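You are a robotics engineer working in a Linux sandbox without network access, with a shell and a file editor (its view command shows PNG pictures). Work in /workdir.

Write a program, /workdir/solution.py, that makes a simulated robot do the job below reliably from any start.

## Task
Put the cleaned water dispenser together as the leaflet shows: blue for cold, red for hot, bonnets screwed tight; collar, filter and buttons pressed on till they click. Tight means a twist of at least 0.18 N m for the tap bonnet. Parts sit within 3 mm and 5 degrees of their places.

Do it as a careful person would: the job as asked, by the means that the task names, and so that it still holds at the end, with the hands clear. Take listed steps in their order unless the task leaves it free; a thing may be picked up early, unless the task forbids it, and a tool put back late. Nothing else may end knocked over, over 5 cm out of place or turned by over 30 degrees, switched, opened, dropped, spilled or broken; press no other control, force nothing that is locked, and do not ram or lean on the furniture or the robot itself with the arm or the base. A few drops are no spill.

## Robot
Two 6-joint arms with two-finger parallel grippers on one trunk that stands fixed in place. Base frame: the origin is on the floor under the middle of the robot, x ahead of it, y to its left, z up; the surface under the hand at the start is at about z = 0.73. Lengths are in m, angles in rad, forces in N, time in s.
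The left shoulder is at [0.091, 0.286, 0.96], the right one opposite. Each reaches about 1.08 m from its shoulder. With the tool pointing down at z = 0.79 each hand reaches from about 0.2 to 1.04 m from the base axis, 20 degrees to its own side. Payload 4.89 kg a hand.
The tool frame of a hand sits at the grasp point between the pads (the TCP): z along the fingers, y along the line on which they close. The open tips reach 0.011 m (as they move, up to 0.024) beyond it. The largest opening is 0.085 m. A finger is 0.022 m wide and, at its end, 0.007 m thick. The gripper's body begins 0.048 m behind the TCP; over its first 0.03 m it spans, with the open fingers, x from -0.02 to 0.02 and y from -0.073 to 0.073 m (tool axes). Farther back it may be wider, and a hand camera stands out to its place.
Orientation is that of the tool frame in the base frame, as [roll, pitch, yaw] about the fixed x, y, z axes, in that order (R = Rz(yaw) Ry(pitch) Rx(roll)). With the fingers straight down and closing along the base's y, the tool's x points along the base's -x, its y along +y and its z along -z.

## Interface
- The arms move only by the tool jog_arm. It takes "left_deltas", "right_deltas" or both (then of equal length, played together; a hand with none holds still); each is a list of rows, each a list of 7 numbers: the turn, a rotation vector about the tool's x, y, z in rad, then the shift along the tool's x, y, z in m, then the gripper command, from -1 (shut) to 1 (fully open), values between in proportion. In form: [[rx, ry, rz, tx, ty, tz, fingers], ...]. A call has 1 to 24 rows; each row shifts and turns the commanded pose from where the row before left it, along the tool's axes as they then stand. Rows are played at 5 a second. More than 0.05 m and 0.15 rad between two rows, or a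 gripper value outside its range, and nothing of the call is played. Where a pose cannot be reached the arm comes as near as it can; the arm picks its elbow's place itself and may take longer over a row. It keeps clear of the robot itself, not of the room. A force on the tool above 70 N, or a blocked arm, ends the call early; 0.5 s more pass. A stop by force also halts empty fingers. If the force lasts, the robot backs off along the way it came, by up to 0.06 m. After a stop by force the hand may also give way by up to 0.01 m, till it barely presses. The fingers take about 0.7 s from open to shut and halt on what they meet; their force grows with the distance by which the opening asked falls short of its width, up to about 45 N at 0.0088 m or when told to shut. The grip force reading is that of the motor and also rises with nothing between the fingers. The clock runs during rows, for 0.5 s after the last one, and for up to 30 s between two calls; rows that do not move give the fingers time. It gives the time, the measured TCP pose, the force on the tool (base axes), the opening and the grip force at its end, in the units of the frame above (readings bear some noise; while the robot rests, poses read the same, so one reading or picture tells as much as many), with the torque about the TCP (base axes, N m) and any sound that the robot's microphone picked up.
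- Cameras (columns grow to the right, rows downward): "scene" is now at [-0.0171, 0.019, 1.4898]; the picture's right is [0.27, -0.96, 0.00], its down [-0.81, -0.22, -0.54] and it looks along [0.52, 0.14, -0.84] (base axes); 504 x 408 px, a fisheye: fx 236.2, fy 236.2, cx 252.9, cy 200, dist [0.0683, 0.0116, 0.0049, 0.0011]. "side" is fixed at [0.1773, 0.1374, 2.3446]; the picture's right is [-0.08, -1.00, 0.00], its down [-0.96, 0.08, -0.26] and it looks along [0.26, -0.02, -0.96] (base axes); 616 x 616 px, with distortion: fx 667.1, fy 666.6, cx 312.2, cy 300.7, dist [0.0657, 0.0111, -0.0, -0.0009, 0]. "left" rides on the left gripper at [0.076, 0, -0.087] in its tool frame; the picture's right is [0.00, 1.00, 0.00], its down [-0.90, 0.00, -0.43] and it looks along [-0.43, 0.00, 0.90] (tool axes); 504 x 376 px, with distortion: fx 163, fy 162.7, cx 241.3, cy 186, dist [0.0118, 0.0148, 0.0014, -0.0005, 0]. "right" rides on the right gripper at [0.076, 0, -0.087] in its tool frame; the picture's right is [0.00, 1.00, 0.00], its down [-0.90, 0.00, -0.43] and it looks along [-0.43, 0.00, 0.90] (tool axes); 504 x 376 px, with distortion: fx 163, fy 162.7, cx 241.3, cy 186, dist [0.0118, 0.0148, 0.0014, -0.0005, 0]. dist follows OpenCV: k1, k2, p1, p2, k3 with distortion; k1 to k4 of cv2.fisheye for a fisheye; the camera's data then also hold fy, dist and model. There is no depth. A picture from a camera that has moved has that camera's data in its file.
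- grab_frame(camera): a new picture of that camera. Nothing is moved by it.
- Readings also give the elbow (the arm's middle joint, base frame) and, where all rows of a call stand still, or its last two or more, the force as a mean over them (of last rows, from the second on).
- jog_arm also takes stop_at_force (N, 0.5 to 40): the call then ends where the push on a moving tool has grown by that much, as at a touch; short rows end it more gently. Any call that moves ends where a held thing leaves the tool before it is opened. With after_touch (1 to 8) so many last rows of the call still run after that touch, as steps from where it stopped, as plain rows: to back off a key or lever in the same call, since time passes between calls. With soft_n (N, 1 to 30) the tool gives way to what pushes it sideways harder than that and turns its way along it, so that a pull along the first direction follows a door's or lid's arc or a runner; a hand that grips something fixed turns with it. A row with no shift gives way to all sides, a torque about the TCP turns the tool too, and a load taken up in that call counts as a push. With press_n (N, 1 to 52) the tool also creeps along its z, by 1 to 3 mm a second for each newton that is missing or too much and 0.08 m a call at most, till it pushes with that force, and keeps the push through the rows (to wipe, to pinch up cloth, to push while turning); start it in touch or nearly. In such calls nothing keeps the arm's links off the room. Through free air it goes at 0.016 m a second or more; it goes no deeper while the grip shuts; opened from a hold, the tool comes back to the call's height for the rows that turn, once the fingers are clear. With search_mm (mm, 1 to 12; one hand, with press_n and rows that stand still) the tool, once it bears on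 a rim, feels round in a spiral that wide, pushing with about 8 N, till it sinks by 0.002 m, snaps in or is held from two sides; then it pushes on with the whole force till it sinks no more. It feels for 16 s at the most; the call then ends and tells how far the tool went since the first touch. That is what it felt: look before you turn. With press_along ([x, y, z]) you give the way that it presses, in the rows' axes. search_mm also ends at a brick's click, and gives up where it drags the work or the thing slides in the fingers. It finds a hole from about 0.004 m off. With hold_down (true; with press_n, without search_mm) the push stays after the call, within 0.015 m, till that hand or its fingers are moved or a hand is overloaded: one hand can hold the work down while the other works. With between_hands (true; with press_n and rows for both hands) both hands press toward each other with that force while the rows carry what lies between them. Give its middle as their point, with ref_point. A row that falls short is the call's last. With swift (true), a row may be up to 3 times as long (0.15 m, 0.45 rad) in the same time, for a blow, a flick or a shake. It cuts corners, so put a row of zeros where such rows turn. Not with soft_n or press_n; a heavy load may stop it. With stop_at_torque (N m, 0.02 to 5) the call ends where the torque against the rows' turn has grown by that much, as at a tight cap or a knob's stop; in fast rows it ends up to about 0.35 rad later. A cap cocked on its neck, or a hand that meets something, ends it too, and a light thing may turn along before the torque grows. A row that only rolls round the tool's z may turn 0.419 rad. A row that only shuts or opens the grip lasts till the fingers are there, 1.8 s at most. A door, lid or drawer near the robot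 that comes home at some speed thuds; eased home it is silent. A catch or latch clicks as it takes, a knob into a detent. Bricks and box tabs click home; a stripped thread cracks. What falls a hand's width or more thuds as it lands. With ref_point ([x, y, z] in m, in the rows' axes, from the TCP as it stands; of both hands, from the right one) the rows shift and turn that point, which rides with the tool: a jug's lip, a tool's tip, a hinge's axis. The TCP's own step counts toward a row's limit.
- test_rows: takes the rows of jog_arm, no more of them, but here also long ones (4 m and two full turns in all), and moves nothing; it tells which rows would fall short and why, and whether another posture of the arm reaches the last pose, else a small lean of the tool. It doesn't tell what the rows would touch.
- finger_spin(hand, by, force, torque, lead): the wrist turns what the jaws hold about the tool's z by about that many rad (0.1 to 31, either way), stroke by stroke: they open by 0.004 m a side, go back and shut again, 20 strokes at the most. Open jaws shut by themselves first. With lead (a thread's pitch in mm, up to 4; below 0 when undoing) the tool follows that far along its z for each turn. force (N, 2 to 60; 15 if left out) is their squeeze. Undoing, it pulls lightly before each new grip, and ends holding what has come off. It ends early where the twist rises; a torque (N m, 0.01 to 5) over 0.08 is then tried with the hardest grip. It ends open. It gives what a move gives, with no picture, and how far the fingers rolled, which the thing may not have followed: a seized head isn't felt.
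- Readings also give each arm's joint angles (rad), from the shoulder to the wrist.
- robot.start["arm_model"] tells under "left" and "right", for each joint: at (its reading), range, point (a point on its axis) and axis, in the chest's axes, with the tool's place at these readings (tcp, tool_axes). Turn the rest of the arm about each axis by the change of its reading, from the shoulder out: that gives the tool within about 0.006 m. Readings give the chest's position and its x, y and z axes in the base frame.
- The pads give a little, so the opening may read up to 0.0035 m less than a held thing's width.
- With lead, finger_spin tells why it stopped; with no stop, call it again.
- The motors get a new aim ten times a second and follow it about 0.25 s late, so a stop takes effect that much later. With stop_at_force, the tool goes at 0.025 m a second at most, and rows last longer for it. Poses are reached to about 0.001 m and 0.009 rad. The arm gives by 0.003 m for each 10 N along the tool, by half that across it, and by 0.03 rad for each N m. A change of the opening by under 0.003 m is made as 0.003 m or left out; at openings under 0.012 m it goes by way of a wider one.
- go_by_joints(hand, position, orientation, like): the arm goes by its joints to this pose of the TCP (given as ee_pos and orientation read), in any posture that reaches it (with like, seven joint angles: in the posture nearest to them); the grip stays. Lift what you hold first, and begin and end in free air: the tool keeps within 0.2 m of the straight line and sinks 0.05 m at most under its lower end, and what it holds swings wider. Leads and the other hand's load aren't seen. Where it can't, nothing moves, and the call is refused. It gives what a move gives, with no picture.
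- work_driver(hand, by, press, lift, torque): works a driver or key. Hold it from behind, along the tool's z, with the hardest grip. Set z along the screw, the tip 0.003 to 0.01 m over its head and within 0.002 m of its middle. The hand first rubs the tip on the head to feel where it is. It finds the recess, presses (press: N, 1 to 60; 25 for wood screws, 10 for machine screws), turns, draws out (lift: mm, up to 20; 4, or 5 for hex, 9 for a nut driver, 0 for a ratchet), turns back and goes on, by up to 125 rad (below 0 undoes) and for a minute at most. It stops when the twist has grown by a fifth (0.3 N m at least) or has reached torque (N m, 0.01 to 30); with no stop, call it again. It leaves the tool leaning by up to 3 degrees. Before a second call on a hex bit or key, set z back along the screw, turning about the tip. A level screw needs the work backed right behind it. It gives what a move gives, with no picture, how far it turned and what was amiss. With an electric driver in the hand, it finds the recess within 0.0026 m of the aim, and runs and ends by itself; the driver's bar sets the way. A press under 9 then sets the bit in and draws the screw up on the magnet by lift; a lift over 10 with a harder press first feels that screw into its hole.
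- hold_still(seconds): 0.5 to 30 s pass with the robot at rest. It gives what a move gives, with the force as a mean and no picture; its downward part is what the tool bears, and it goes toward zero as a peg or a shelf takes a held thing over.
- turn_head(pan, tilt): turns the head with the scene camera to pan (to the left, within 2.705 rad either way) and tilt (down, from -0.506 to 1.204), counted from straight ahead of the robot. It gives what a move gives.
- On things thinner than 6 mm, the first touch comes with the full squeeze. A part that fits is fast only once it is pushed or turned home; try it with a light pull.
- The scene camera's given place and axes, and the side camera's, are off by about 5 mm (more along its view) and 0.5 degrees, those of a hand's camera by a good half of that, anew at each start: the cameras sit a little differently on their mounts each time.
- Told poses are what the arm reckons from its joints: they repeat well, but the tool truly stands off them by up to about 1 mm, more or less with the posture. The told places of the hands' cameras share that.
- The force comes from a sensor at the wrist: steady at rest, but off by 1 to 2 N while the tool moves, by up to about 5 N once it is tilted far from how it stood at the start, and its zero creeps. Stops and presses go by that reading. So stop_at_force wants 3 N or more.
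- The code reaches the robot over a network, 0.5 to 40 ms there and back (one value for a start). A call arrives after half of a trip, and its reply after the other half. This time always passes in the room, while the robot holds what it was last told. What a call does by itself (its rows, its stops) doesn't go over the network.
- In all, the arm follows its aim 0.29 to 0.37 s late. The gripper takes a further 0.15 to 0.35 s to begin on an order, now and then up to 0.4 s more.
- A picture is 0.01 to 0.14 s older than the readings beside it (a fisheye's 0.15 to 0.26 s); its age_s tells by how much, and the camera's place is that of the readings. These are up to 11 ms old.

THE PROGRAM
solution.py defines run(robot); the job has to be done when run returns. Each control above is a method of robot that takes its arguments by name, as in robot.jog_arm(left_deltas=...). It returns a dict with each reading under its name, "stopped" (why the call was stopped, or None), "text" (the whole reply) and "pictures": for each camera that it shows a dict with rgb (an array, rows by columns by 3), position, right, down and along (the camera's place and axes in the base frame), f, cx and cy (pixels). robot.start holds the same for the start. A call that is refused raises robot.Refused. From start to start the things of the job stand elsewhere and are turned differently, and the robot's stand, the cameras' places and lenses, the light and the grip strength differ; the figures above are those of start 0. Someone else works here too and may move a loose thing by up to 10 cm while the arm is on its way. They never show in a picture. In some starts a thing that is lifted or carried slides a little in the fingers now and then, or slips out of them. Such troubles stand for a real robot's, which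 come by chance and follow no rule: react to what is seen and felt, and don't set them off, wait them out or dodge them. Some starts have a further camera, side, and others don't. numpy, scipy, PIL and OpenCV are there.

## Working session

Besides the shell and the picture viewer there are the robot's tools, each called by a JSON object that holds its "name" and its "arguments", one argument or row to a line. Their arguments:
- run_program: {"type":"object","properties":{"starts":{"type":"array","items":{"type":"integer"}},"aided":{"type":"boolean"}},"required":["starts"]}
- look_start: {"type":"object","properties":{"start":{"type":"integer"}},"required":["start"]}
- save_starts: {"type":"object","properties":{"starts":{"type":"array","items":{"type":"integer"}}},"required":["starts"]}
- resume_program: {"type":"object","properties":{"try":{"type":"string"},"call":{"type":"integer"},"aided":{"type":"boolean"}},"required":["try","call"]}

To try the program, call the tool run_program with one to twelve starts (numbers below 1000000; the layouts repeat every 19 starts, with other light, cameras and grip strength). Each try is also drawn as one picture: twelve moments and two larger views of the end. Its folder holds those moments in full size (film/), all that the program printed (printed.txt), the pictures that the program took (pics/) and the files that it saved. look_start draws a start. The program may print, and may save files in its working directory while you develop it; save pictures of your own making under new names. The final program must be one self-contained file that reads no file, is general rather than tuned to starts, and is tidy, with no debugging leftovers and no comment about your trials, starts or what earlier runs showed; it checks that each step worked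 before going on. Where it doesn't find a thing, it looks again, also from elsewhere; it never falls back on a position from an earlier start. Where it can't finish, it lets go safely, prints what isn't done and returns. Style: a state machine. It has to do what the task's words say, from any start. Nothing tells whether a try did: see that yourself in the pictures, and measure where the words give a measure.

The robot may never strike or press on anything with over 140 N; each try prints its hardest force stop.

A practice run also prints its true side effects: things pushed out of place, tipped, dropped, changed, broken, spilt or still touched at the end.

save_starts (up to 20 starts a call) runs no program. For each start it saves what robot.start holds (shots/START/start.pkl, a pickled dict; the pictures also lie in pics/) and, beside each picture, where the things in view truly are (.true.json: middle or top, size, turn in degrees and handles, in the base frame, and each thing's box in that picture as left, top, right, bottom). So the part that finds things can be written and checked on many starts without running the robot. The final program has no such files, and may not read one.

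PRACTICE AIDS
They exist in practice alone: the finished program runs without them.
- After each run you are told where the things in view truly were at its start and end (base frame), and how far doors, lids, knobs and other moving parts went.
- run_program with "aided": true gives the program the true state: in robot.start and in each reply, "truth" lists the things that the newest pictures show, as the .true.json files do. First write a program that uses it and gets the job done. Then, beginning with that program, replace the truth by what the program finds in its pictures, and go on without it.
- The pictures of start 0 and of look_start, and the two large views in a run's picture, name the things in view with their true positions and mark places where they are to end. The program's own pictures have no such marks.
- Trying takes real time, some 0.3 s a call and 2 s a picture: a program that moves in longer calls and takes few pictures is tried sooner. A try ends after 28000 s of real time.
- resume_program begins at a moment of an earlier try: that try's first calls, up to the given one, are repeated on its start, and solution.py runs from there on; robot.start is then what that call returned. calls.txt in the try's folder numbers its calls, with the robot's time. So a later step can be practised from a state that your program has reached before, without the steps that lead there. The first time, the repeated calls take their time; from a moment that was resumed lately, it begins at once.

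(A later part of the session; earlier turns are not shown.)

```bash
cd /workdir; cat src/d_plan.py src/e_motion.py
```

```text
# ------------------------------------------------------------------------------------------------
# Planning
# ------------------------------------------------------------------------------------------------

# How the hand holds a part: the width between the pads and, in the part's frame, the hand's lean and yaw
# and the place of the fingertips.
Grasp = namedtuple("Grasp", "width lean yaw tip")
# One carry: the hand takes the part at `pick` and sets it down at `place`, on the seat or on `spot`.
Carry = namedtuple("Carry", "cost side grasp pick place spot", defaults=[None])

LEAST_GAP = 0.003
HOVER = 0.04
ARRIVAL = 0.02
YAWS = np.arange(36) * PI / 18
LEANS = np.radians([0, -10, 10, -20, 20, -30, 30, -40, 40, -45, 45])
STEEP_LEANS = np.radians([45, 50, 55, 60, 65, -35, -40, -45])
PAN_DIP = np.radians(5)
TRUNK = Solid(0, .82, 0, .17, .58, x=.02)


def taking_width(grasp):
    return grasp.width + 0.014


def leaving_width(grasp):
    return max(grasp.width + 0.008, 0.014)


def lean_cost(lean):
    """Upright is best; with the camera turned downward, it judges distances on the table poorly."""
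    return 2.5 * abs(lean) + 2.0 * max(-lean, 0)


def upright_grasp(width, tips, lean, yaw=0.0, x=0.0, y=0.0):
    """The grasp of a standing part at x, y, with the lowest edge of the fingertips at the height `tips`."""
    past, z = 0.014 * lean * np.cos(lean), tips + PAD_HALF_WIDTH * abs(np.sin(lean))
    return Grasp(width, lean, yaw, (x - past * np.cos(yaw), y - past * np.sin(yaw), z))


def holding_poses(foot, yaws, grasp, tilt=0.0):
    """Poses in which the pads hold a part whose foot is at `foot`, one for each of the part's yaws."""
    yaws = np.asarray(yaws, float)
    poses = np.stack(np.broadcast_arrays(0.0, 0.0, 0.0, yaws + grasp.yaw, grasp.lean + tilt * np.cos(grasp.yaw)), -1)
    x, y, z = turn((0, tilt, 0)) @ grasp.tip
    aside = (x + 1j * y) * np.exp(1j * yaws)
    tips = foot + np.stack([aside.real, aside.imag, z + 0 * yaws], -1)
    poses[..., :3] = tips - tool_axes(poses)[..., 2] * tip_depth(grasp.width)
    return poses


def pressing_pose(top, yaw, lean):
    """The pose in which the lowest edge of the shut fingertips rests on this point."""
    pose = np.array([0, 0, 0, yaw, lean])
    edge = -PAD_HALF_WIDTH * np.sign(lean) if abs(lean) > 0.05 else 0.0
    pose[:3] = top - tool_axes(pose) @ (edge, 0, tip_depth(0.0))
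    return pose


def shut_fingertips(poses):
    """For each of the poses, points on the backs of the shut fingertips."""
    tips = np.mgrid[-PAD_HALF_WIDTH:PAD_HALF_WIDTH:23j, -.007:.007:2j, -.012:0:13j].reshape(3, -1).T
    return np.einsum("nij,mj->nmi", tool_axes(poses), tips + tip_depth(0.0) * UP) + poses[:, None, :3]


def part_yaws(kind, frame):
    """The yaws that a part in this frame may as well be said to have."""
    return frame.yaw + (YAWS[:1] if np.sin(frame.tilt) > 0.1 else YAWS[::18] if kind.oblong else YAWS)


def moving_grasps(kind):
    """Grasps from above, by the part's middle."""
    yaws = (PI / 2,) if kind is PAN else YAWS[:18:3] if kind is GRILLE else (0.0,)
    return [upright_grasp(kind.width, kind.tips, lean, yaw) for lean in LEANS for yaw in yaws]


def spare_grasps(kind, tilt, final):
    """Grasps for when something stands in the way: the pan toward one end, a lying cylinder by both its ends."""
    if kind is PAN:
        return [upright_grasp(kind.width, kind.tips, lean, PI / 2, 0.0, y)
                for lean in LEANS for y in (-.045, -.025, .025, .045)]
    grasps = [upright_grasp(kind.height, 0.002, lean, yaw, 0.0, y) for lean in LEANS[:7] for yaw in (-PI / 2, PI / 2)
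              for y in np.linspace(-1, 1, 5) * (kind.radius + 0.003) if tilt == final == 90]
    return [grasp._replace(tip=(kind.radius - grasp.tip[2], grasp.tip[1], kind.height / 2)) for grasp in grasps]


def fitting_grasps(kind):
    """Pan and grille go under the taps, so they are held near one end: the pan by its front wall."""
    if not kind.oblong:
        return moving_grasps(kind)
    width, tips, x, ys = (.0025, .013, .0277, (.035, .045)) if kind is PAN else (.05, .002, 0.0, (.045, .055))
    return [upright_grasp(width, tips, lean, end * np.sign(lean) * PI / 2, x, end * y)
            for lean in STEEP_LEANS for end in (-1, 1) for y in ys]


@functools.lru_cache(maxsize=None)
def turning_grasps(kind, tilt, final):
    """Grasps by which a round part that rests at one tilt can be set down at another (both in degrees)."""
    tips = np.mgrid[-.016:.0161:.001, 0:1, -.016:.075:.001].reshape(3, -1).T
    finger = np.mgrid[-PAD_HALF_WIDTH:PAD_HALF_WIDTH:5j, 0:1, 0:.06:11j].reshape(3, -1).T
    rests = [kind.resting(0, 0, 0, 0, np.radians(angle)) for angle in (tilt, final)]
    grasps = []
    for slant in np.radians(np.arange(-60 - final, 61 - tilt, 5 if tilt > final + 60 else 15)):
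        axes = turn((0, slant, 0))
        points = tips[:, None] + finger @ axes.T
        room = np.min([rest.outer(points)[..., 2].min(1) for rest in rests], axis=0)
        for solid in (solid for solid in kind.solids if solid.radius < 0.02):
            core = (np.outer(np.arange(solid.z0 + .001, solid.z1 - .001, .0005), UP) - tips[:, None]) @ axes
            held = 0.0005 * np.sum((np.abs(core[..., 0]) < .01) & (np.abs(core[..., 2] - .016) < .015), 1)
            able = (room > 0.0015) & (held > 0.003)
            for wider in (other for other in kind.solids if other.radius > solid.radius):
                able &= wider.distance(points.reshape(-1, 3)).reshape(len(tips), -1).min(1) > 0.002
            if able.any():
                merit = np.minimum(held, .014) + np.minimum(room, .004) - 0.05 * np.abs(core[..., 0].mean(1))
                best = np.argmax(able * merit)
                grasps += [Grasp(2 * solid.radius, slant * np.cos(yaw), yaw, tuple(tips[best])) for yaw in (0.0, PI)]
    return grasps


def span(a, b):
    """A measure of the way between poses: about how far the parts of the hand travel."""
    step = np.asarray(b) - a
    return length(step[..., :3]) + 0.1 * np.abs(step[..., 3]) + 0.25 * np.abs(step[..., 4])


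def fine_line(a, b, spacing=0.008):
    return chain(a, b, int(span(a, b) / spacing) + 2)


class Planner:
    """Chooses grasps and ways for one arm at a time, the other standing where `resting` says."""

    def __init__(self, world, arms, resting):
        self.world, self.arms, self.resting = world, arms, dict(resting)
        self.random = np.random.default_rng(0)

    def spheres(self, side, poses, hand):
        arm = self.arms[side]
        joints = arm.solve(poses)
        links, link_radii = arm.link_spheres(joints)
        centres = np.einsum("nij,mj->nmi", tool_axes(poses), hand[:, :3]) + poses[:, None, :3]
        return joints, np.concatenate([links, centres], 1), np.r_[link_radii, hand[:, 3]]

    def examine(self, side, poses, opening, load=None, without=None):
        """For each pose the least free space round the arm (negative if out of reach), and a cost."""
        poses = np.reshape(poses, (-1, 5))
        free, cost = np.full(len(poses), -1.0), np.full(len(poses), np.inf)
        hand = hand_spheres(round(opening, 3))
        hand = hand if load is None else np.vstack([load, hand])
        able = np.flatnonzero(self.arms[side].solve(poses)["ease"] > 0)
        for batch in np.array_split(able, len(able) // 400 + 1) if len(able) else ():
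            joints, centres, radii = self.spheres(side, poses[batch], hand)
            slack = np.r_[np.zeros(len(radii) - len(hand)), hand[:, 4]]
            gaps = self.world.gaps(centres.reshape(-1, 3), np.tile(radii, len(batch)), without)
            gaps = gaps.reshape(len(batch), -1) + slack
            gaps[:, :-len(hand)] -= 0.005
            free[batch] = np.minimum(gaps.min(1), self.robot_gap(side, centres, radii, len(hand)))
            weights = np.where(slack > 0.002, 0.02, radii / 0.02)
            cost[batch] = np.exp(-np.maximum(gaps, 0) / 0.006) @ weights + 1.5 * np.exp(-joints["ease"] / 0.15)
        return free, np.where(free >= LEAST_GAP, cost, np.inf)

    def robot_gap(self, side, centres, radii, hand_size):
        """Free space between an arm and the trunk, its own upper arm and the other arm."""
        def between(points, sizes, others, other_sizes):
            return (length(points[:, :, None] - others[:, None]) - sizes[:, None] - other_sizes).min((1, 2))

        other = "left" if side == "right" else "right"
        bulky = np.vstack([hand_spheres(FULL_OPENING)[-11:], (0, 0, -.035, .075, 0)])
        _, parked, parked_radii = self.spheres(other, self.resting[other][None], bulky)
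        big = np.flatnonzero(radii > 0.02)
        tool = big[big >= len(radii) - hand_size]
        trunk = TRUNK.distance(centres[:, big].reshape(-1, 3)).reshape(len(centres), -1) - radii[big]
        return np.min([trunk.min(1), between(centres[:, big[::2]], radii[big[::2]], parked, parked_radii) - 0.03,
                       between(centres[:, tool], radii[tool], centres[:, :9:2], radii[:9:2]) - 0.03], axis=0)

    def descent_cost(self, side, poses, height, opening, without=None):
        """The cost of coming straight down by `height` onto each of the poses."""
        _, cost = self.examine(side, poses, opening, without=without)
        for lift in np.linspace(0, height, int(height / 0.015) + 2)[:0:-1]:
            able = np.isfinite(cost)
            _, higher = self.examine(side, raised(poses[able], lift), opening, without=without)
            cost[able] = np.maximum(cost[able], higher)
        return cost

    def table_option(self, side, part, frame, grasp):
        """Cost and pose of the best way to hold the part where it stands on the table in this frame."""
        poses = holding_poses(frame.origin, part_yaws(part.kind, frame), grasp, frame.tilt)
        cost = self.descent_cost(side, poses, HOVER, taking_width(grasp), part)
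        cost += 0.1 * (1 - np.cos(poses[:, 3]))
        return cost.min(), self.arms[side].unwound(poses[cost.argmin()])

    def seat_option(self, side, step, part, grasp):
        """Cost and pose of the best way to hold the part on its seat, the camera facing the front panel."""
        frame = self.world.release(step)
        poses = holding_poses(frame.origin, part_yaws(step.kind, frame), grasp)
        cost = self.descent_cost(side, poses, standoff(step) + ARRIVAL, leaving_width(grasp), part)
        if step.kind is BONNET:
            room = self.stroke_room(side, step, poses[0, 3] - grasp.yaw, grasp, part, LEAST_GAP)
            cost += np.where(room >= 2, 10 / np.maximum(room, 1), np.inf)
        if step.kind is PAN:
            dipped = poses + (0, 0, 0.012, 0, PAN_DIP * np.sign(grasp.lean))
            cost = np.maximum(cost, self.examine(side, dipped, grasp.width, without=part)[1])
        cost += 0.0 if step.kind.oblong else 0.4 * (1 + np.cos(poses[:, 3] - self.world.dispenser.yaw))
        return cost.min(), self.arms[side].unwound(poses[cost.argmin()])

    def stroke_room(self, side, step, yaw, grasp, part, gap):
        """From each of the YAWS, counted from `yaw`, by how many of them the hand can turn a bonnet clockwise."""
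        poses = holding_poses(self.world.seat(step).origin, yaw + YAWS, grasp)
        able = self.examine(side, poses, leaving_width(grasp), without=part)[0] >= gap
        able &= self.arms[side].solve(poses)["ease"] > 10 * gap
        return np.cumprod([np.roll(able, k) for k in range(13)], axis=0)[1:].sum(0)

    def carries(self, step, parts, leeway):
        """Ways to fit one of the parts, best first.

        Where it costs over `leeway` more to take a part as it must be held on its seat, it is first set down elsewhere.
        """
        fits = sorted(((cost + lean_cost(grasp.lean) * (not step.kind.oblong), side, grasp, pose)
                       for side in self.arms for grasp in fitting_grasps(step.kind)
                       for cost, pose in [self.seat_option(side, step, parts[0], grasp)] if cost < 1e3),
                      key=lambda fit: fit[0])
        direct = sorted(((Carry(cost + more, side, grasp, pick, place), part)
                         for cost, side, grasp, place in fits for part in parts if part.frame.tilt < 0.1
                         for more, pick in [self.table_option(side, part, part.frame, grasp)] if more < np.inf),
                        key=lambda option: option[0].cost)[:8]
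        indirect = ((carry, part) for part in parts for carry in self.handovers(part, fits[:1] + fits[1:12:5]))
        if direct and direct[0][0].cost < fits[0][0] + leeway:
            return itertools.chain(direct, indirect)
        return itertools.chain(itertools.islice(indirect, 12), direct)

    def clearings(self, parts):
        """Ways to move other parts that stand close to one of these, the closest first."""
        def gap(other):
            points = np.vstack([part.middle for part in parts])
            return min(solid.distance(other.frame.inner(points)).min() for solid in other.kind.solids)

        for other in sorted(self.world.loose, key=gap):
            if other not in parts and gap(other) < 0.1:
                yield from ((carry, other) for carry in self.moves(other, self.takes(other, other.frame, 0), 0))

    def free_spots(self, part):
        """Places on the table with room for the part, the roomiest first."""
        xy = np.mgrid[0.3:0.95:0.05, -0.55:0.56:0.05].reshape(2, -1).T
        points = np.c_[xy, np.full(len(xy), self.world.table + 0.1)]
        room = np.min([self.world.gaps(points + height * UP, np.zeros(len(xy)), part, 0.3)
                       for height in (0.0, 0.1)], axis=0)
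        for kind, frame in self.world.bodies(part):
            room = np.minimum(room, length(xy - frame.origin[:2]) - kind.radius + 0.03)
        room = np.minimum(room, self.world.clutter.inland(xy) + 0.02) - part.kind.radius
        fit = (room > 0.02) & (self.world.dispenser.inner(points)[:, :2] ** 2 @ (1, 1) > (0.2 + part.kind.radius) ** 2)
        order = np.argsort(0.1 * length(xy - self.world.dispenser.origin[:2]) - room)
        return xy[order[fit[order]]]

    def takes(self, part, frame, final):
        """Ways to take the part where it rests in this frame, so that it can be set down at the `final` tilt."""
        kind, tilt = part.kind, round(np.degrees(frame.tilt))
        usual = turning_grasps(kind, tilt, final) if tilt else moving_grasps(kind)
        for grasps in (usual, spare_grasps(kind, tilt, final)):
            takes = [(cost + lean_cost(pose[4]), side, grasp, pose) for side in self.arms for grasp in grasps
                     for cost, pose in [self.table_option(side, part, frame, grasp)] if cost < np.inf]
            if takes:
                break
        return sorted(takes, key=lambda take: take[0])

    def moves(self, part, takes, final, onward=lambda frame: 0.0):
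        """Carries that leave the part on a free spot at the `final` tilt, in a frame whose `onward` cost is low."""
        kind, found = part.kind, []
        for spot in self.free_spots(part)[:60] if takes else ():
            frames = [kind.resting(*spot, self.world.table, yaw, np.radians(final))
                      for yaw in (YAWS[::3] if final else YAWS[:18:3] if kind.oblong else YAWS[:1])]
            for later, frame in sorted(zip(map(onward, frames), frames), key=lambda pair: pair[0])[:4]:
                options = (Carry(cost + more + later, side, grasp, pick, place, frame)
                           for cost, side, grasp, pick in takes[:8]
                           for more, place in [self.table_option(side, part, frame, grasp)] if more < np.inf)
                found += itertools.islice(options, 3 * (later < np.inf))
            if len({id(carry.spot) for carry in found}) >= 12:
                break
        return sorted(found, key=lambda carry: carry.cost)[:4]

    def handovers(self, part, fits):
        """Carries to a spot from which one of the `fits` can take the part, or from which it can be stood up."""
        def standing(frame):
            return min([take[0] for take in self.takes(part, frame, 0)], default=np.inf)

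        takes = self.takes(part, part.frame, 0)
        for _, side, grasp, _ in fits:
            yield from self.moves(part, takes, 0, lambda frame: self.table_option(side, part, frame, grasp)[0])
        if part.frame.tilt > 0.1:
            final = min(round(np.degrees(part.frame.tilt)), {BAFFLE: 80, VALVE: 97}.get(part.kind, 90))
            yield from self.moves(part, self.takes(part, part.frame, final), final, standing)

    def viewpoints(self, targets, sides, yaws=YAWS[::3], facing=UP):
        """Sides and poses, best first, from which a camera sees the targets from near by, and from `facing`."""
        targets = targets[::len(targets) // 16 + 1]
        eyes = targets.mean(0) + np.mgrid[-.3:.31:.06, -.3:.31:.06, .14:.45:.06].reshape(3, -1).T
        rays = targets - eyes[:, None]
        sighted = self.world.in_line_of_sight(np.repeat(eyes, len(targets), 0), np.tile(targets, (len(eyes), 1)))
        square_on = np.maximum(-rays @ facing / length(rays), 0) ** 2
        worth = sighted.reshape(len(eyes), -1) * square_on / (length(rays) + 0.2)
        options = []
        for yaw, lean in itertools.product(yaws, (-0.4, 0.0, 0.4, 0.8)):
            axes = tool_axes((0, 0, 0, yaw, lean))
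            x, y, z = np.moveaxis(rays @ axes, -1, 0)
            framed = (np.abs(x) < 0.45 * z) & (np.abs(y) < 0.8 * z)
            gain = np.sum(worth * framed * z / length(rays), 1) * (1 - 0.15 * abs(lean))
            poses = np.c_[eyes - axes @ CAMERA, np.tile((yaw, lean), (len(eyes), 1))]
            for side in sides:
                able = np.flatnonzero((gain > 0) & (self.arms[side].solve(poses)["ease"] > 0.1))
                able = able[np.argsort(-gain[able])[:30]]
                able = able[self.examine(side, poses[able], FULL_OPENING)[0] > 0.03]
                options += [(gain[i], side, self.arms[side].unwound(poses[i])) for i in able[:1]]
        return [(side, pose) for _, side, pose in sorted(options, key=lambda option: -option[0])]

    def nudges(self, contact, outward, travel, leeway, without):
        """Side and first pose, best first, for shut fingers to push inward at `contact`, or within `leeway` of it."""
        options = []
        for side, arm in self.arms.items():
            poses = np.vstack([holding_poses(contact, YAWS, upright_grasp(0, 0, lean))
                               for lean in (-0.4, 0.4, *STEEP_LEANS)])
            points = shut_fingertips(poses) - contact
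            foremost = np.where(points[..., 2] < 0.004, points @ outward, 1.0).argmin(1)
            poses[:, :3] -= points[np.arange(len(poses)), foremost] * (1, 1, 0)
            for aside in np.linspace(-leeway, leeway, 5):
                moved = poses + np.r_[aside * np.cross(UP, outward), 0, 0]
                cost = self.descent_cost(side, moved, 0.02, 0.0, without) + 60 * abs(aside)
                cost += self.examine(side, moved - np.r_[travel * outward, 0, 0], 0.0, without=without)[1]
                options += [(cost[i], side, arm.unwound(moved[i])) for i in np.argsort(cost)[:2] if cost[i] < np.inf]
        return [(side, pose) for _, side, pose in sorted(options, key=lambda option: option[0])]

    def ways_out(self, part):
        """Straight shifts, best first, that take the part to where it has more room and brush nothing on the way."""
        world, steps, ways = self.world, np.arange(0, 0.3, 0.01), []
        body = np.maximum(part.corners[::4], (-1, -1, part.ground + 0.005))
        for yaw in world.dispenser.yaw + YAWS[::3]:
            shifts = np.outer(steps, turn_z(yaw)[:, 0])
            points = (body + shifts[:, None]).reshape(-1, 3)
            room = np.minimum(world.from_things(points, part, 0.06), world.clutter.distance(points))
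            room = np.minimum(room.reshape(len(steps), -1).min(1), 0.06)
            able = (room > min(room[0], 0.004) - 0.002) & (world.clutter.inland(part.middle + shifts) > 0.04)
            gain = (room - room[0] - 0.1 * steps) * np.logical_and.accumulate(able)
            ways += [(gain.max(), shifts[gain.argmax()])] if gain.max() > 0.005 else []
        return [shift for _, shift in sorted(ways, key=lambda way: -way[0])]

    def shoves(self, part):
        """Side, first pose and shift, best first, for shut fingers to push the part out into the open."""
        middle = np.r_[part.middle[:2], part.ground + 0.002]
        for shift in self.ways_out(part):
            ahead, options = shift / length(shift), []
            lead = 0.018 - np.min((part.corners - middle) @ ahead)
            poses = np.vstack([holding_poses(middle + aside * np.cross(UP, ahead), self.world.dispenser.yaw + YAWS[::3],
                                             upright_grasp(0, 0, lean))
                               for lean in (0, -0.5, 0.5, -0.8, 0.8, 1.1) for aside in np.linspace(-.015, .015, 11)])
            tips = shut_fingertips(poses)[:, None, ::7] + np.linspace(-1, 1, 7)[:, None, None] * lead * ahead
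            catch = -np.min([solid.distance(part.frame.inner(tips.reshape(-1, 3))) for solid in part.kind.solids], 0)
            catch = catch.reshape(len(poses), -1).max(1)
            poses, catch = poses[catch > 0.002] - np.r_[lead * ahead, 0, 0], catch[catch > 0.002]
            for side, arm in self.arms.items():
                cost = self.descent_cost(side, poses, 0.02, 0.0) - 1000 * np.minimum(catch, 0.005)
                for moved in chain(shift + lead * ahead, np.zeros(3), int(length(shift) / 0.02) + 3):
                    able = np.isfinite(cost)
                    cost[able] += 0.2 * self.examine(side, poses[able] + np.r_[moved, 0, 0], 0.0, without=part)[1]
                options += [(cost[i], side, arm.unwound(poses[i])) for i in np.argsort(cost)[:2] if cost[i] < np.inf]
            for _, side, pose in sorted(options, key=lambda option: option[0]):
                yield side, pose, shift + lead * ahead

    def route(self, side, start, goal, opening, load=None, without=None):
        """Waypoints from start to goal that touch nothing: up, across and down if that can be done."""
        start, goal = self.arms[side].unwound([start, goal])
        ends = self.examine(side, [start, goal], opening, load, without)[0] - 0.001
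        if ends[1] < 0:
            return None

        def clear(a, b, margin):
            line = fine_line(a, b)
            needed = np.minimum(margin, np.minimum(ends[0] + 0.2 * span(start, line), ends[1] + 0.2 * span(goal, line)))
            return all(np.all(self.examine(side, line[part], opening, load, without)[0] >= needed[part])
                       for part in (slice(2, None, 6), slice(None)))

        if span(start, goal) < 0.05 and clear(start, goal, 0.008):
            return [goal]
        lowest = max(start[2], goal[2], self.world.table + 0.14)
        for margin in (0.025, 0.012):
            for height in lowest + np.arange(0, 0.3, 0.03):
                way = [start, raised(start, height - start[2]), raised(goal, height - goal[2]), goal]
                if all(clear(way[k], way[k + 1], margin) for k in (1, 0, 2)):
                    return way[1:]
        for margin in (0.015, 0.008):
            way = self.explore(start, goal, functools.partial(clear, margin=margin))
            if way:
                return way[1:]
        return None

    def explore(self, start, goal, clear):
        """Grows a tree of straight moves from each end till they meet, and shortens the way."""
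        low = np.minimum(start, goal) - (0.2, 0.2, 0.0, 0.4, 0.0)
        high = np.maximum(start, goal) + (0.2, 0.2, 0.3, 0.4, 0.0)
        trees = [[start]], [[goal]]
        for count in range(500):
            grown, other = trees if count % 2 else trees[::-1]
            aim = self.random.uniform(low, high)
            branch = min(grown, key=lambda way: span(way[-1], aim))
            tip = branch[-1] + (aim - branch[-1]) * min(1.0, self.random.uniform(0.03, 0.15) / span(branch[-1], aim))
            if not clear(branch[-1], tip):
                continue
            grown.append(branch + [tip])
            meeting = min(other, key=lambda way: span(way[-1], tip))
            if clear(tip, meeting[-1]):
                way = grown[-1] + meeting[::-1]
                way, short = (way if grown is trees[0] else way[::-1]), [start]
                while len(way) > 1:
                    way = way[next(k for k in range(len(way) - 1, 0, -1) if k == 1 or clear(way[0], way[k])):]
                    short.append(way[0])
                return short
        return None


# ------------------------------------------------------------------------------------------------
# Moving the hands
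# ------------------------------------------------------------------------------------------------

class Link:
    """Calls the robot, and keeps its latest readings and the sounds that it has heard."""

    def __init__(self, robot):
        self.robot, self.reply, self.sounds = robot, robot.start, []

    def call(self, control, **arguments):
        try:
            self.reply = getattr(self.robot, control)(**arguments)
        except self.robot.Refused as refusal:
            raise Trouble(f"{control} was refused: {refusal}")
        self.sounds += [line for line in self.reply["text"].splitlines() if line.startswith("heard")]
        return self.reply


class Hand:
    """One arm with its gripper. Every move starts from the measured pose."""

    def __init__(self, link, side):
        self.link, self.side = link, side
        self.model = ArmModel(link.robot.start["arm_model"][side], link.robot.start["chest position"])
        self.fingers = 2 * min(self.width / FULL_OPENING, 1.0) - 1

    def reading(self, name):
        return np.array(self.link.reply[f"{self.side}_{name}"], float)

    @property
    def width(self):
        return float(self.reading("gripper_width"))

    @property
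    def frame(self):
        return Frame(self.reading("ee_pos"), Rotation.from_euler("xyz", self.reading("orientation")).as_matrix())

    @property
    def pose(self):
        frame = self.frame
        return self.model.unwound([*frame.origin, frame.yaw, np.arctan2(frame.axes[2, 0], -frame.axes[2, 2])])

    def picture(self):
        return self.link.robot.grab_frame(camera=self.side)["pictures"][self.side]

    def rows(self, frames):
        steps = (a.inverse() @ b for a, b in zip([self.frame] + frames, frames))
        return [[*Rotation.from_matrix(step.axes).as_rotvec().tolist(), *step.origin.tolist(), float(self.fingers)]
                for step in steps]

    def play(self, rows, **options):
        """Plays the rows; returns why they were stopped, or None."""
        for first in range(0, len(rows), 24):
            stopped = self.link.call("jog_arm", **{f"{self.side}_deltas": rows[first:first + 24]}, **options)["stopped"]
            if stopped and "left the tool" in stopped:
                raise Slip("it slipped out of the fingers")
            if stopped:
                return stopped
        return None

    def still(self, count):
        return [[0.0] * 6 + [float(self.fingers)]] * count

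    def trace(self, waypoints, stride):
        """Tool frames along straight lines through the waypoints, `stride` apart at most."""
        frames, last = [], self.pose
        for pose in waypoints:
            count = max(span(last, pose) / stride, np.abs(pose[3:] - last[3:]).sum() / 0.13)
            frames += [tool_frame(p) for p in chain(last, pose, int(count) + 2)[1:]]
            last = pose
        return frames

    def can_follow(self, waypoints):
        frames = self.trace(waypoints, 0.04)
        picked = [frames[k] for k in np.unique(np.linspace(0, len(frames) - 1, 24).round().astype(int))]
        try:
            return "short" not in self.link.robot.test_rows(**{f"{self.side}_deltas": self.rows(picked)})["text"]
        except self.link.robot.Refused:
            return False

    def move(self, waypoints, stride=0.025):
        """Goes through free air, and comes to rest."""
        stopped = self.play(self.rows(self.trace(waypoints, stride)) + self.still(2))
        if stopped or span(self.pose, waypoints[-1]) > 0.012:
            raise Trouble(f"the {self.side} hand did not get there: {stopped or 'out of reach'}")

    def shift(self, offset, stride=0.01):
        frame, count = self.frame, int(length(offset) / stride) + 1
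        return self.rows([Frame(at, frame.axes) for at in chain(frame.origin, frame.origin + offset, count + 1)[1:]])

    def rise(self, height):
        stopped = height and self.play(self.shift(height * UP) + self.still(2))
        if stopped:
            raise Trouble(f"the {self.side} hand could not rise: {stopped}")

    def settle(self, pose, tolerance=0.0003):
        """Comes to the pose finely. The joints have play, so each try ends on the same way down."""
        radial = (pose[:3] - self.model.base) * (1, 1, 0)
        aside = np.r_[np.cross(UP, radial) * 0.002 / length(radial), 0, 0]
        for _ in range(5):
            self.move([raised(pose, 0.007) + aside, raised(pose, 0.004), raised(pose, 0.0015), pose], 0.006)
            if length(self.pose[:2] - pose[:2]) < tolerance:
                break

    def feel(self, offset, force=4.0, stride=0.003):
        """Moves by the offset unless it meets something on the way; tells whether it did."""
        stopped = self.play(self.shift(offset, stride), stop_at_force=force)
        if stopped and "as was asked" not in stopped:
            raise Trouble(f"the {self.side} hand was stopped: {stopped}")
        return bool(stopped)

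    def press(self, force, rows=None, **options):
        """Pushes straight down with this force."""
        return self.play(rows or self.still(5), press_n=force, press_along=(-self.frame.axes[2]).tolist(), **options)

    def open(self, width):
        self.fingers = 2 * width / FULL_OPENING - 1
        self.play(self.still(2))

    def shut(self):
        self.open(0.0)
```

```bash
cd /workdir; cat src/a_head.py src/b_shapes.py
```

```text
"""Assembles the desk water dispenser in the order of its leaflet.

The hand cameras find the dispenser, the parts and whatever else stands on the table. A model of
both arms is used to choose grasps and ways that touch nothing. A state machine then takes part
after part: look, pick, carry, align, insert, fasten, check. Units are m, rad, N and N m.
"""
import contextlib
import copy
import functools
import itertools
from collections import Counter, namedtuple
from dataclasses import dataclass, field, replace

import cv2
import numpy as np
from scipy import ndimage
from scipy.spatial.transform import Rotation

PI = np.pi
UP = np.array([0.0, 0.0, 1.0])


class Trouble(Exception):
    """A step did not go as it should."""


class Slip(Trouble):
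    """The held part has left the fingers."""


def DEBUG(*a, **k):
    pass


# ------------------------------------------------------------------------------------------------
# Shapes of the things
# ------------------------------------------------------------------------------------------------

def wrap(angle):
    return (angle + PI) % (2 * PI) - PI


def turn(vector):
    return Rotation.from_rotvec(vector).as_matrix()


def turn_z(angle):
    c, s = np.cos(angle), np.sin(angle)
    return np.array([[c, -s, 0.0], [s, c, 0.0], [0.0, 0.0, 1.0]])


def length(vectors):
    return np.linalg.norm(vectors, axis=-1)


class Frame:
    """A place and three axes (the columns of `axes`)."""

    def __init__(self, origin, axes):
        self.origin, self.axes = np.array(origin, float), np.array(axes, float)

    @classmethod
    def level(cls, x, y, z, yaw=0.0):
        return cls((x, y, z), turn_z(yaw))

    @property
    def yaw(self):
        return np.arctan2(-self.axes[0, 1], self.axes[1, 1])

    @property
    def tilt(self):
        return np.arccos(np.clip(self.axes[2, 2], -1, 1))

    def outer(self, points):
        return np.asarray(points) @ self.axes.T + self.origin

    def inner(self, points):
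        return (np.asarray(points) - self.origin) @ self.axes

    def inverse(self):
        return Frame(-self.origin @ self.axes, self.axes.T)

    def __matmul__(self, other):
        return Frame(self.outer(other.origin), self.axes @ other.axes)


@dataclass(frozen=True)
class Solid:
    """An upright rounded box: a rectangle of half sides dx, dy about (x, y), widened by radius."""
    z0: float
    z1: float
    radius: float
    dx: float = 0.0
    dy: float = 0.0
    x: float = 0.0
    y: float = 0.0
    taper: float = 0.0

    def distance(self, points):
        u = np.abs(points[:, 0] - self.x) - self.dx
        v = np.abs(points[:, 1] - self.y) - self.dy
        side = np.hypot(np.maximum(u, 0), np.maximum(v, 0)) + np.minimum(np.maximum(u, v), 0) - self.radius
        lid = np.maximum(self.z0 - points[:, 2], points[:, 2] - self.z1)
        return np.hypot(np.maximum(side, 0), np.maximum(lid, 0)) + np.minimum(np.maximum(side, lid), 0)

    def corners(self):
        """Points round the bottom and top rims; the solid is their convex hull."""
        angle = (np.arange(32) + 0.5) * PI / 16
        way = np.c_[np.cos(angle), np.sin(angle)]
        core = np.sign(way) * (self.dx, self.dy) + (self.x, self.y)
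        return np.vstack([np.c_[core + way * radius, np.full(32, z)]
                          for radius, z in ((self.radius - self.taper, self.z0), (self.radius, self.z1))])


@dataclass(frozen=True)
class Kind:
    """A sort of part, standing on its foot. The fingers take it `width` wide, their tips at `tips`.

    Once it has fallen over, it rests at one of the `tilts` (in degrees). Where its outline does not tell
    its foot from its top, the `socket` in its foot does (a radius).
    """
    name: str
    solids: tuple
    width: float
    tips: float
    tilts: tuple = ()
    socket: float = 0.0
    oblong: bool = False

    @property
    def height(self):
        return max(s.z1 for s in self.solids)

    @property
    def radius(self):
        return max(np.hypot(s.dx, s.dy) + s.radius for s in self.solids)

    def resting(self, x, y, table, yaw=0.0, tilt=0.0):
        """The frame of the part as it rests on the table with its middle over x, y."""
        axes = turn_z(yaw) @ turn((0, tilt, 0))
        lowest = min((solid.corners @ axes[2]).min() for solid in self.solids)
        return Frame((*((x, y) - axes[:2, 2] * self.height / 2), table - lowest), axes)


BAFFLE = Kind("baffle", (Solid(0, .03, .013), Solid(.03, .033, .05), Solid(.033, .052, .007)), .014, .037, (40, 157))
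COLLAR = Kind("collar", (Solid(0, .018, .0515, taper=.0065), Solid(.018, .03, .062), Solid(.03, .056, .010)),
              .020, .034)
FILTER = Kind("filter", (Solid(0, .026, .012),), .024, .007, (90,), .005)
VALVE = Kind("valve", (Solid(0, .012, .009, taper=.0012), Solid(.012, .058, .0035)), .007, .040, (97,))
SPRING = Kind("spring", (Solid(0, .024, .007, taper=.002),), .014, .012, (90,))
BONNET = Kind("bonnet", (Solid(0, .020, .018),), .036, .004, (90,), .0135)
BUTTON = Kind("button", (Solid(0, .016, .012),), .024, .003, (90,), .0035)
PAN = Kind("pan", (Solid(0, .024, .003, .026, .072),), .058, .008, oblong=True)
GRILLE = Kind("grille", (Solid(0, .009, .0005, .0245, .07), Solid(.009, .023, .007)), .014, .011, oblong=True)
GRILLE_TOP = replace(GRILLE, solids=(replace(GRILLE.solids[0], z0=GRILLE.solids[0].z1), GRILLE.solids[1]))

# The dispenser's frame lies on the table under the middle of its body, x toward the taps.
BODY = Solid(0, .205, .017, .078, .078)
TANK = Solid(.125, .4, .052, x=-.002)
NIPPLE = Solid(.205, .215, .005, x=.070, y=.072)
TAP_X, COLD_Y, HOT_Y, TAP_TOP = .145, -.035, .035, .165
LEDGE = Solid(0, .004, 0, .045, .081, x=.14)
FITTINGS = (NIPPLE, LEDGE, Solid(0, .02, 0, .01, .081, x=.1055),
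            *(Solid(0, .02, 0, .0405, .0025, x=.1355, y=y) for y in (-.0785, .0785)),
            *(solid for y in (COLD_Y, HOT_Y) for solid in (
                Solid(.125, TAP_TOP, .0135, x=TAP_X, y=y), Solid(.105, .125, .008, x=TAP_X, y=y),
                Solid(.128, .150, 0, .02, .010, x=.115, y=y))))

# A step puts a part's foot at `seat` in the dispenser's frame. On its way down, the foot can first meet
# something at the height `meet`. The way down ends at `short` from the seat, and `fastening` does the rest.
Step = namedtuple("Step", "label kind colour seat meet short fastening")
STEPS = (
    Step("baffle", BAFFLE, "blue", (TANK.x, 0, .130), .205, (0, 0, 0), "rest"),
    Step("collar", COLLAR, "grey", (TANK.x, 0, .187), .205, (0, 0, .001), "press"),
    Step("filter", FILTER, "green", (NIPPLE.x, NIPPLE.y, .205), .215, (0, 0, .001), "press"),
    Step("cold valve", VALVE, "blue", (TAP_X, COLD_Y, .132), .165, (0, 0, 0), "rest"),
    Step("hot valve", VALVE, "red", (TAP_X, HOT_Y, .132), .165, (0, 0, 0), "rest"),
    Step("cold spring", SPRING, "grey", (TAP_X, COLD_Y, .146), .190, (0, 0, .009), "rest"),
    Step("hot spring", SPRING, "grey", (TAP_X, HOT_Y, .146), .190, (0, 0, .009), "rest"),
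    Step("cold bonnet", BONNET, "dark", (TAP_X, COLD_Y, .1545), .190, (0, 0, .0045), "screw"),
    Step("hot bonnet", BONNET, "dark", (TAP_X, HOT_Y, .1545), .190, (0, 0, .0045), "screw"),
    Step("cold button", BUTTON, "blue", (TAP_X, COLD_Y, .181), .190, (0, 0, .001), "press"),
    Step("hot button", BUTTON, "red", (TAP_X, HOT_Y, .181), .190, (0, 0, .001), "press"),
    Step("drip pan", PAN, "dark", (TAP_X, 0, .004), .020, (.008, 0, 0), "rest"),
    Step("grille", GRILLE, "grey", (TAP_X, 0, .019), .028, (.014, 0, .009), "rest"),
)


def standoff(step):
    """How far above the place of release a part is lined up."""
    return step.meet + 0.008 - step.seat[2] - step.short[2]


@dataclass(eq=False)
class Part:
    """A loose part, with the frame of its foot.

    Of the points on its outline, `edges` were in sight and the `share` of those lay on an edge in the pictures.
    """
    kind: Kind
    colour: str
    frame: Frame
    edges: int = 0
    share: float = 0.0
    score: float = 0.0
    foot_known: bool = False

    @property
    def middle(self):
        return self.frame.outer((0, 0, self.kind.height / 2))

    @property
    def corners(self):
        return self.frame.outer(np.vstack([solid.corners for solid in self.kind.solids]))

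    @property
    def ground(self):
        """The height of what the part rests on."""
        return self.corners[:, 2].min()

    @property
    def has_heading(self):
        """Whether it matters how the part is turned on the table."""
        return self.kind.oblong or np.sin(self.frame.tilt) > 0.1

    def swap_ends(self):
        self.frame = self.frame @ Frame((0, 0, self.kind.height), np.diag((1, -1, -1)))


def dispenser_distance(points):
    """Distance of points, given in the dispenser's frame, from the bare dispenser."""
    distance = np.maximum(BODY.distance(points), -TANK.distance(points))
    front = points[:, 0] > 0.02
    near = points[front]
    distance[front] = np.min([distance[front]] + [solid.distance(near) for solid in FITTINGS], axis=0)
    return distance


class Clutter:
    """Whatever else may stand on the table, as a grid of distances."""
    CELL = 0.01
    SHAPE = (120, 190, 42)
    TALLEST = 0.27

    def __init__(self, table):
        """Till it has been looked at, all the space over the table counts as taken."""
        self.corner = np.array([0.1, -0.95, table]) + self.CELL / 2
        self.cells = np.moveaxis(np.indices(self.SHAPE), 0, -1) * self.CELL + self.corner
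        self.low = self.cells[..., 2] < table + self.TALLEST
        self.trim = 0.0
        self.fill(self.low & (self.cells[..., 0] > 0.32), self.cells[..., 0, 0] > 0.32)

    def fill(self, occupied, tabletop):
        occupied[-1, -1, 0] = True
        self.field = (ndimage.distance_transform_edt(~occupied) - 0.5) * self.CELL
        self.tabletop = ndimage.distance_transform_edt(tabletop) * self.CELL

    def distance(self, points):
        """The grid errs on the safe side by about a cell; `trim` gives up some of that."""
        cells = (points - self.corner) / self.CELL
        return ndimage.map_coordinates(self.field, cells.T, order=1, mode="nearest") + self.trim

    def inland(self, xy):
        """How far within the table's edge these places lie."""
        cells = (np.atleast_2d(xy)[:, :2] - self.corner[:2]) / self.CELL
        return ndimage.map_coordinates(self.tabletop, cells.T, order=1, mode="nearest")


@dataclass
class World:
    """All that is known of the table and the things on it."""
    table: float
    clutter: Clutter
    dispenser: Frame = None
    loose: list = field(default_factory=list)
    fitted: list = field(default_factory=list)
    sides: tuple = (-0.6, 0.6)

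    def seat(self, step):
        return self.dispenser @ Frame.level(*step.seat)

    def release(self, step):
        return self.seat(step) @ Frame.level(*step.short)

    def missing(self):
        """Kind and colour of each part that is neither fitted nor known to lie on the table."""
        wanted = Counter((step.kind, step.colour) for step in STEPS[len(self.fitted):])
        return list((wanted - Counter((part.kind, part.colour) for part in self.loose)).elements())

    def bodies(self, without=None):
        """Kind and frame of each part, loose or fitted."""
        return ([(part.kind, part.frame) for part in self.loose if part is not without]
                + [(step.kind, self.seat(step)) for step in self.fitted])

    def from_things(self, points, without=None, horizon=0.0):
        """Distance of the points from the dispenser and the parts; exact up to `horizon`."""
        distance = np.ones(len(points))

        def nearby(frame, extent):
            offset = points - frame.origin
            return np.flatnonzero(np.einsum("ij,ij->i", offset, offset) < (extent + horizon) ** 2)

        if self.dispenser:
            i = nearby(self.dispenser, 0.25)
            distance[i] = dispenser_distance(self.dispenser.inner(points[i]))
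        for kind, frame in self.bodies(without):
            i = nearby(frame, np.hypot(kind.radius, kind.height))
            local = frame.inner(points[i])
            for solid in kind.solids if len(i) else ():
                distance[i] = np.minimum(distance[i], solid.distance(local))
        return distance

    def gaps(self, points, radii, without=None, horizon=0.06):
        """Free space round each of the spheres, up to `horizon`."""
        aside = np.minimum(points[:, 1] - self.sides[0], self.sides[1] - points[:, 1])
        gap = np.minimum(np.minimum(points[:, 2] - self.table, aside) - radii, horizon)
        low = np.flatnonzero(points[:, 2] - radii < self.table + Clutter.TALLEST + horizon)
        points, radii = points[low], radii[low]
        gap[low] = np.minimum(gap[low], np.minimum(self.clutter.distance(points),
                                                   self.from_things(points, without, radii + horizon)) - radii)
        return gap

    def in_line_of_sight(self, eye, points, without=None):
        way = (eye - points) / length(eye - points)[:, None]
        steps = np.minimum(0.004 * 1.32 ** np.arange(17), length(eye - points)[:, None])
        along = points[:, None] + steps[..., None] * way[:, None]
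        return self.from_things(along.reshape(-1, 3), without).reshape(steps.shape).min(1, initial=1) > -0.0003
```

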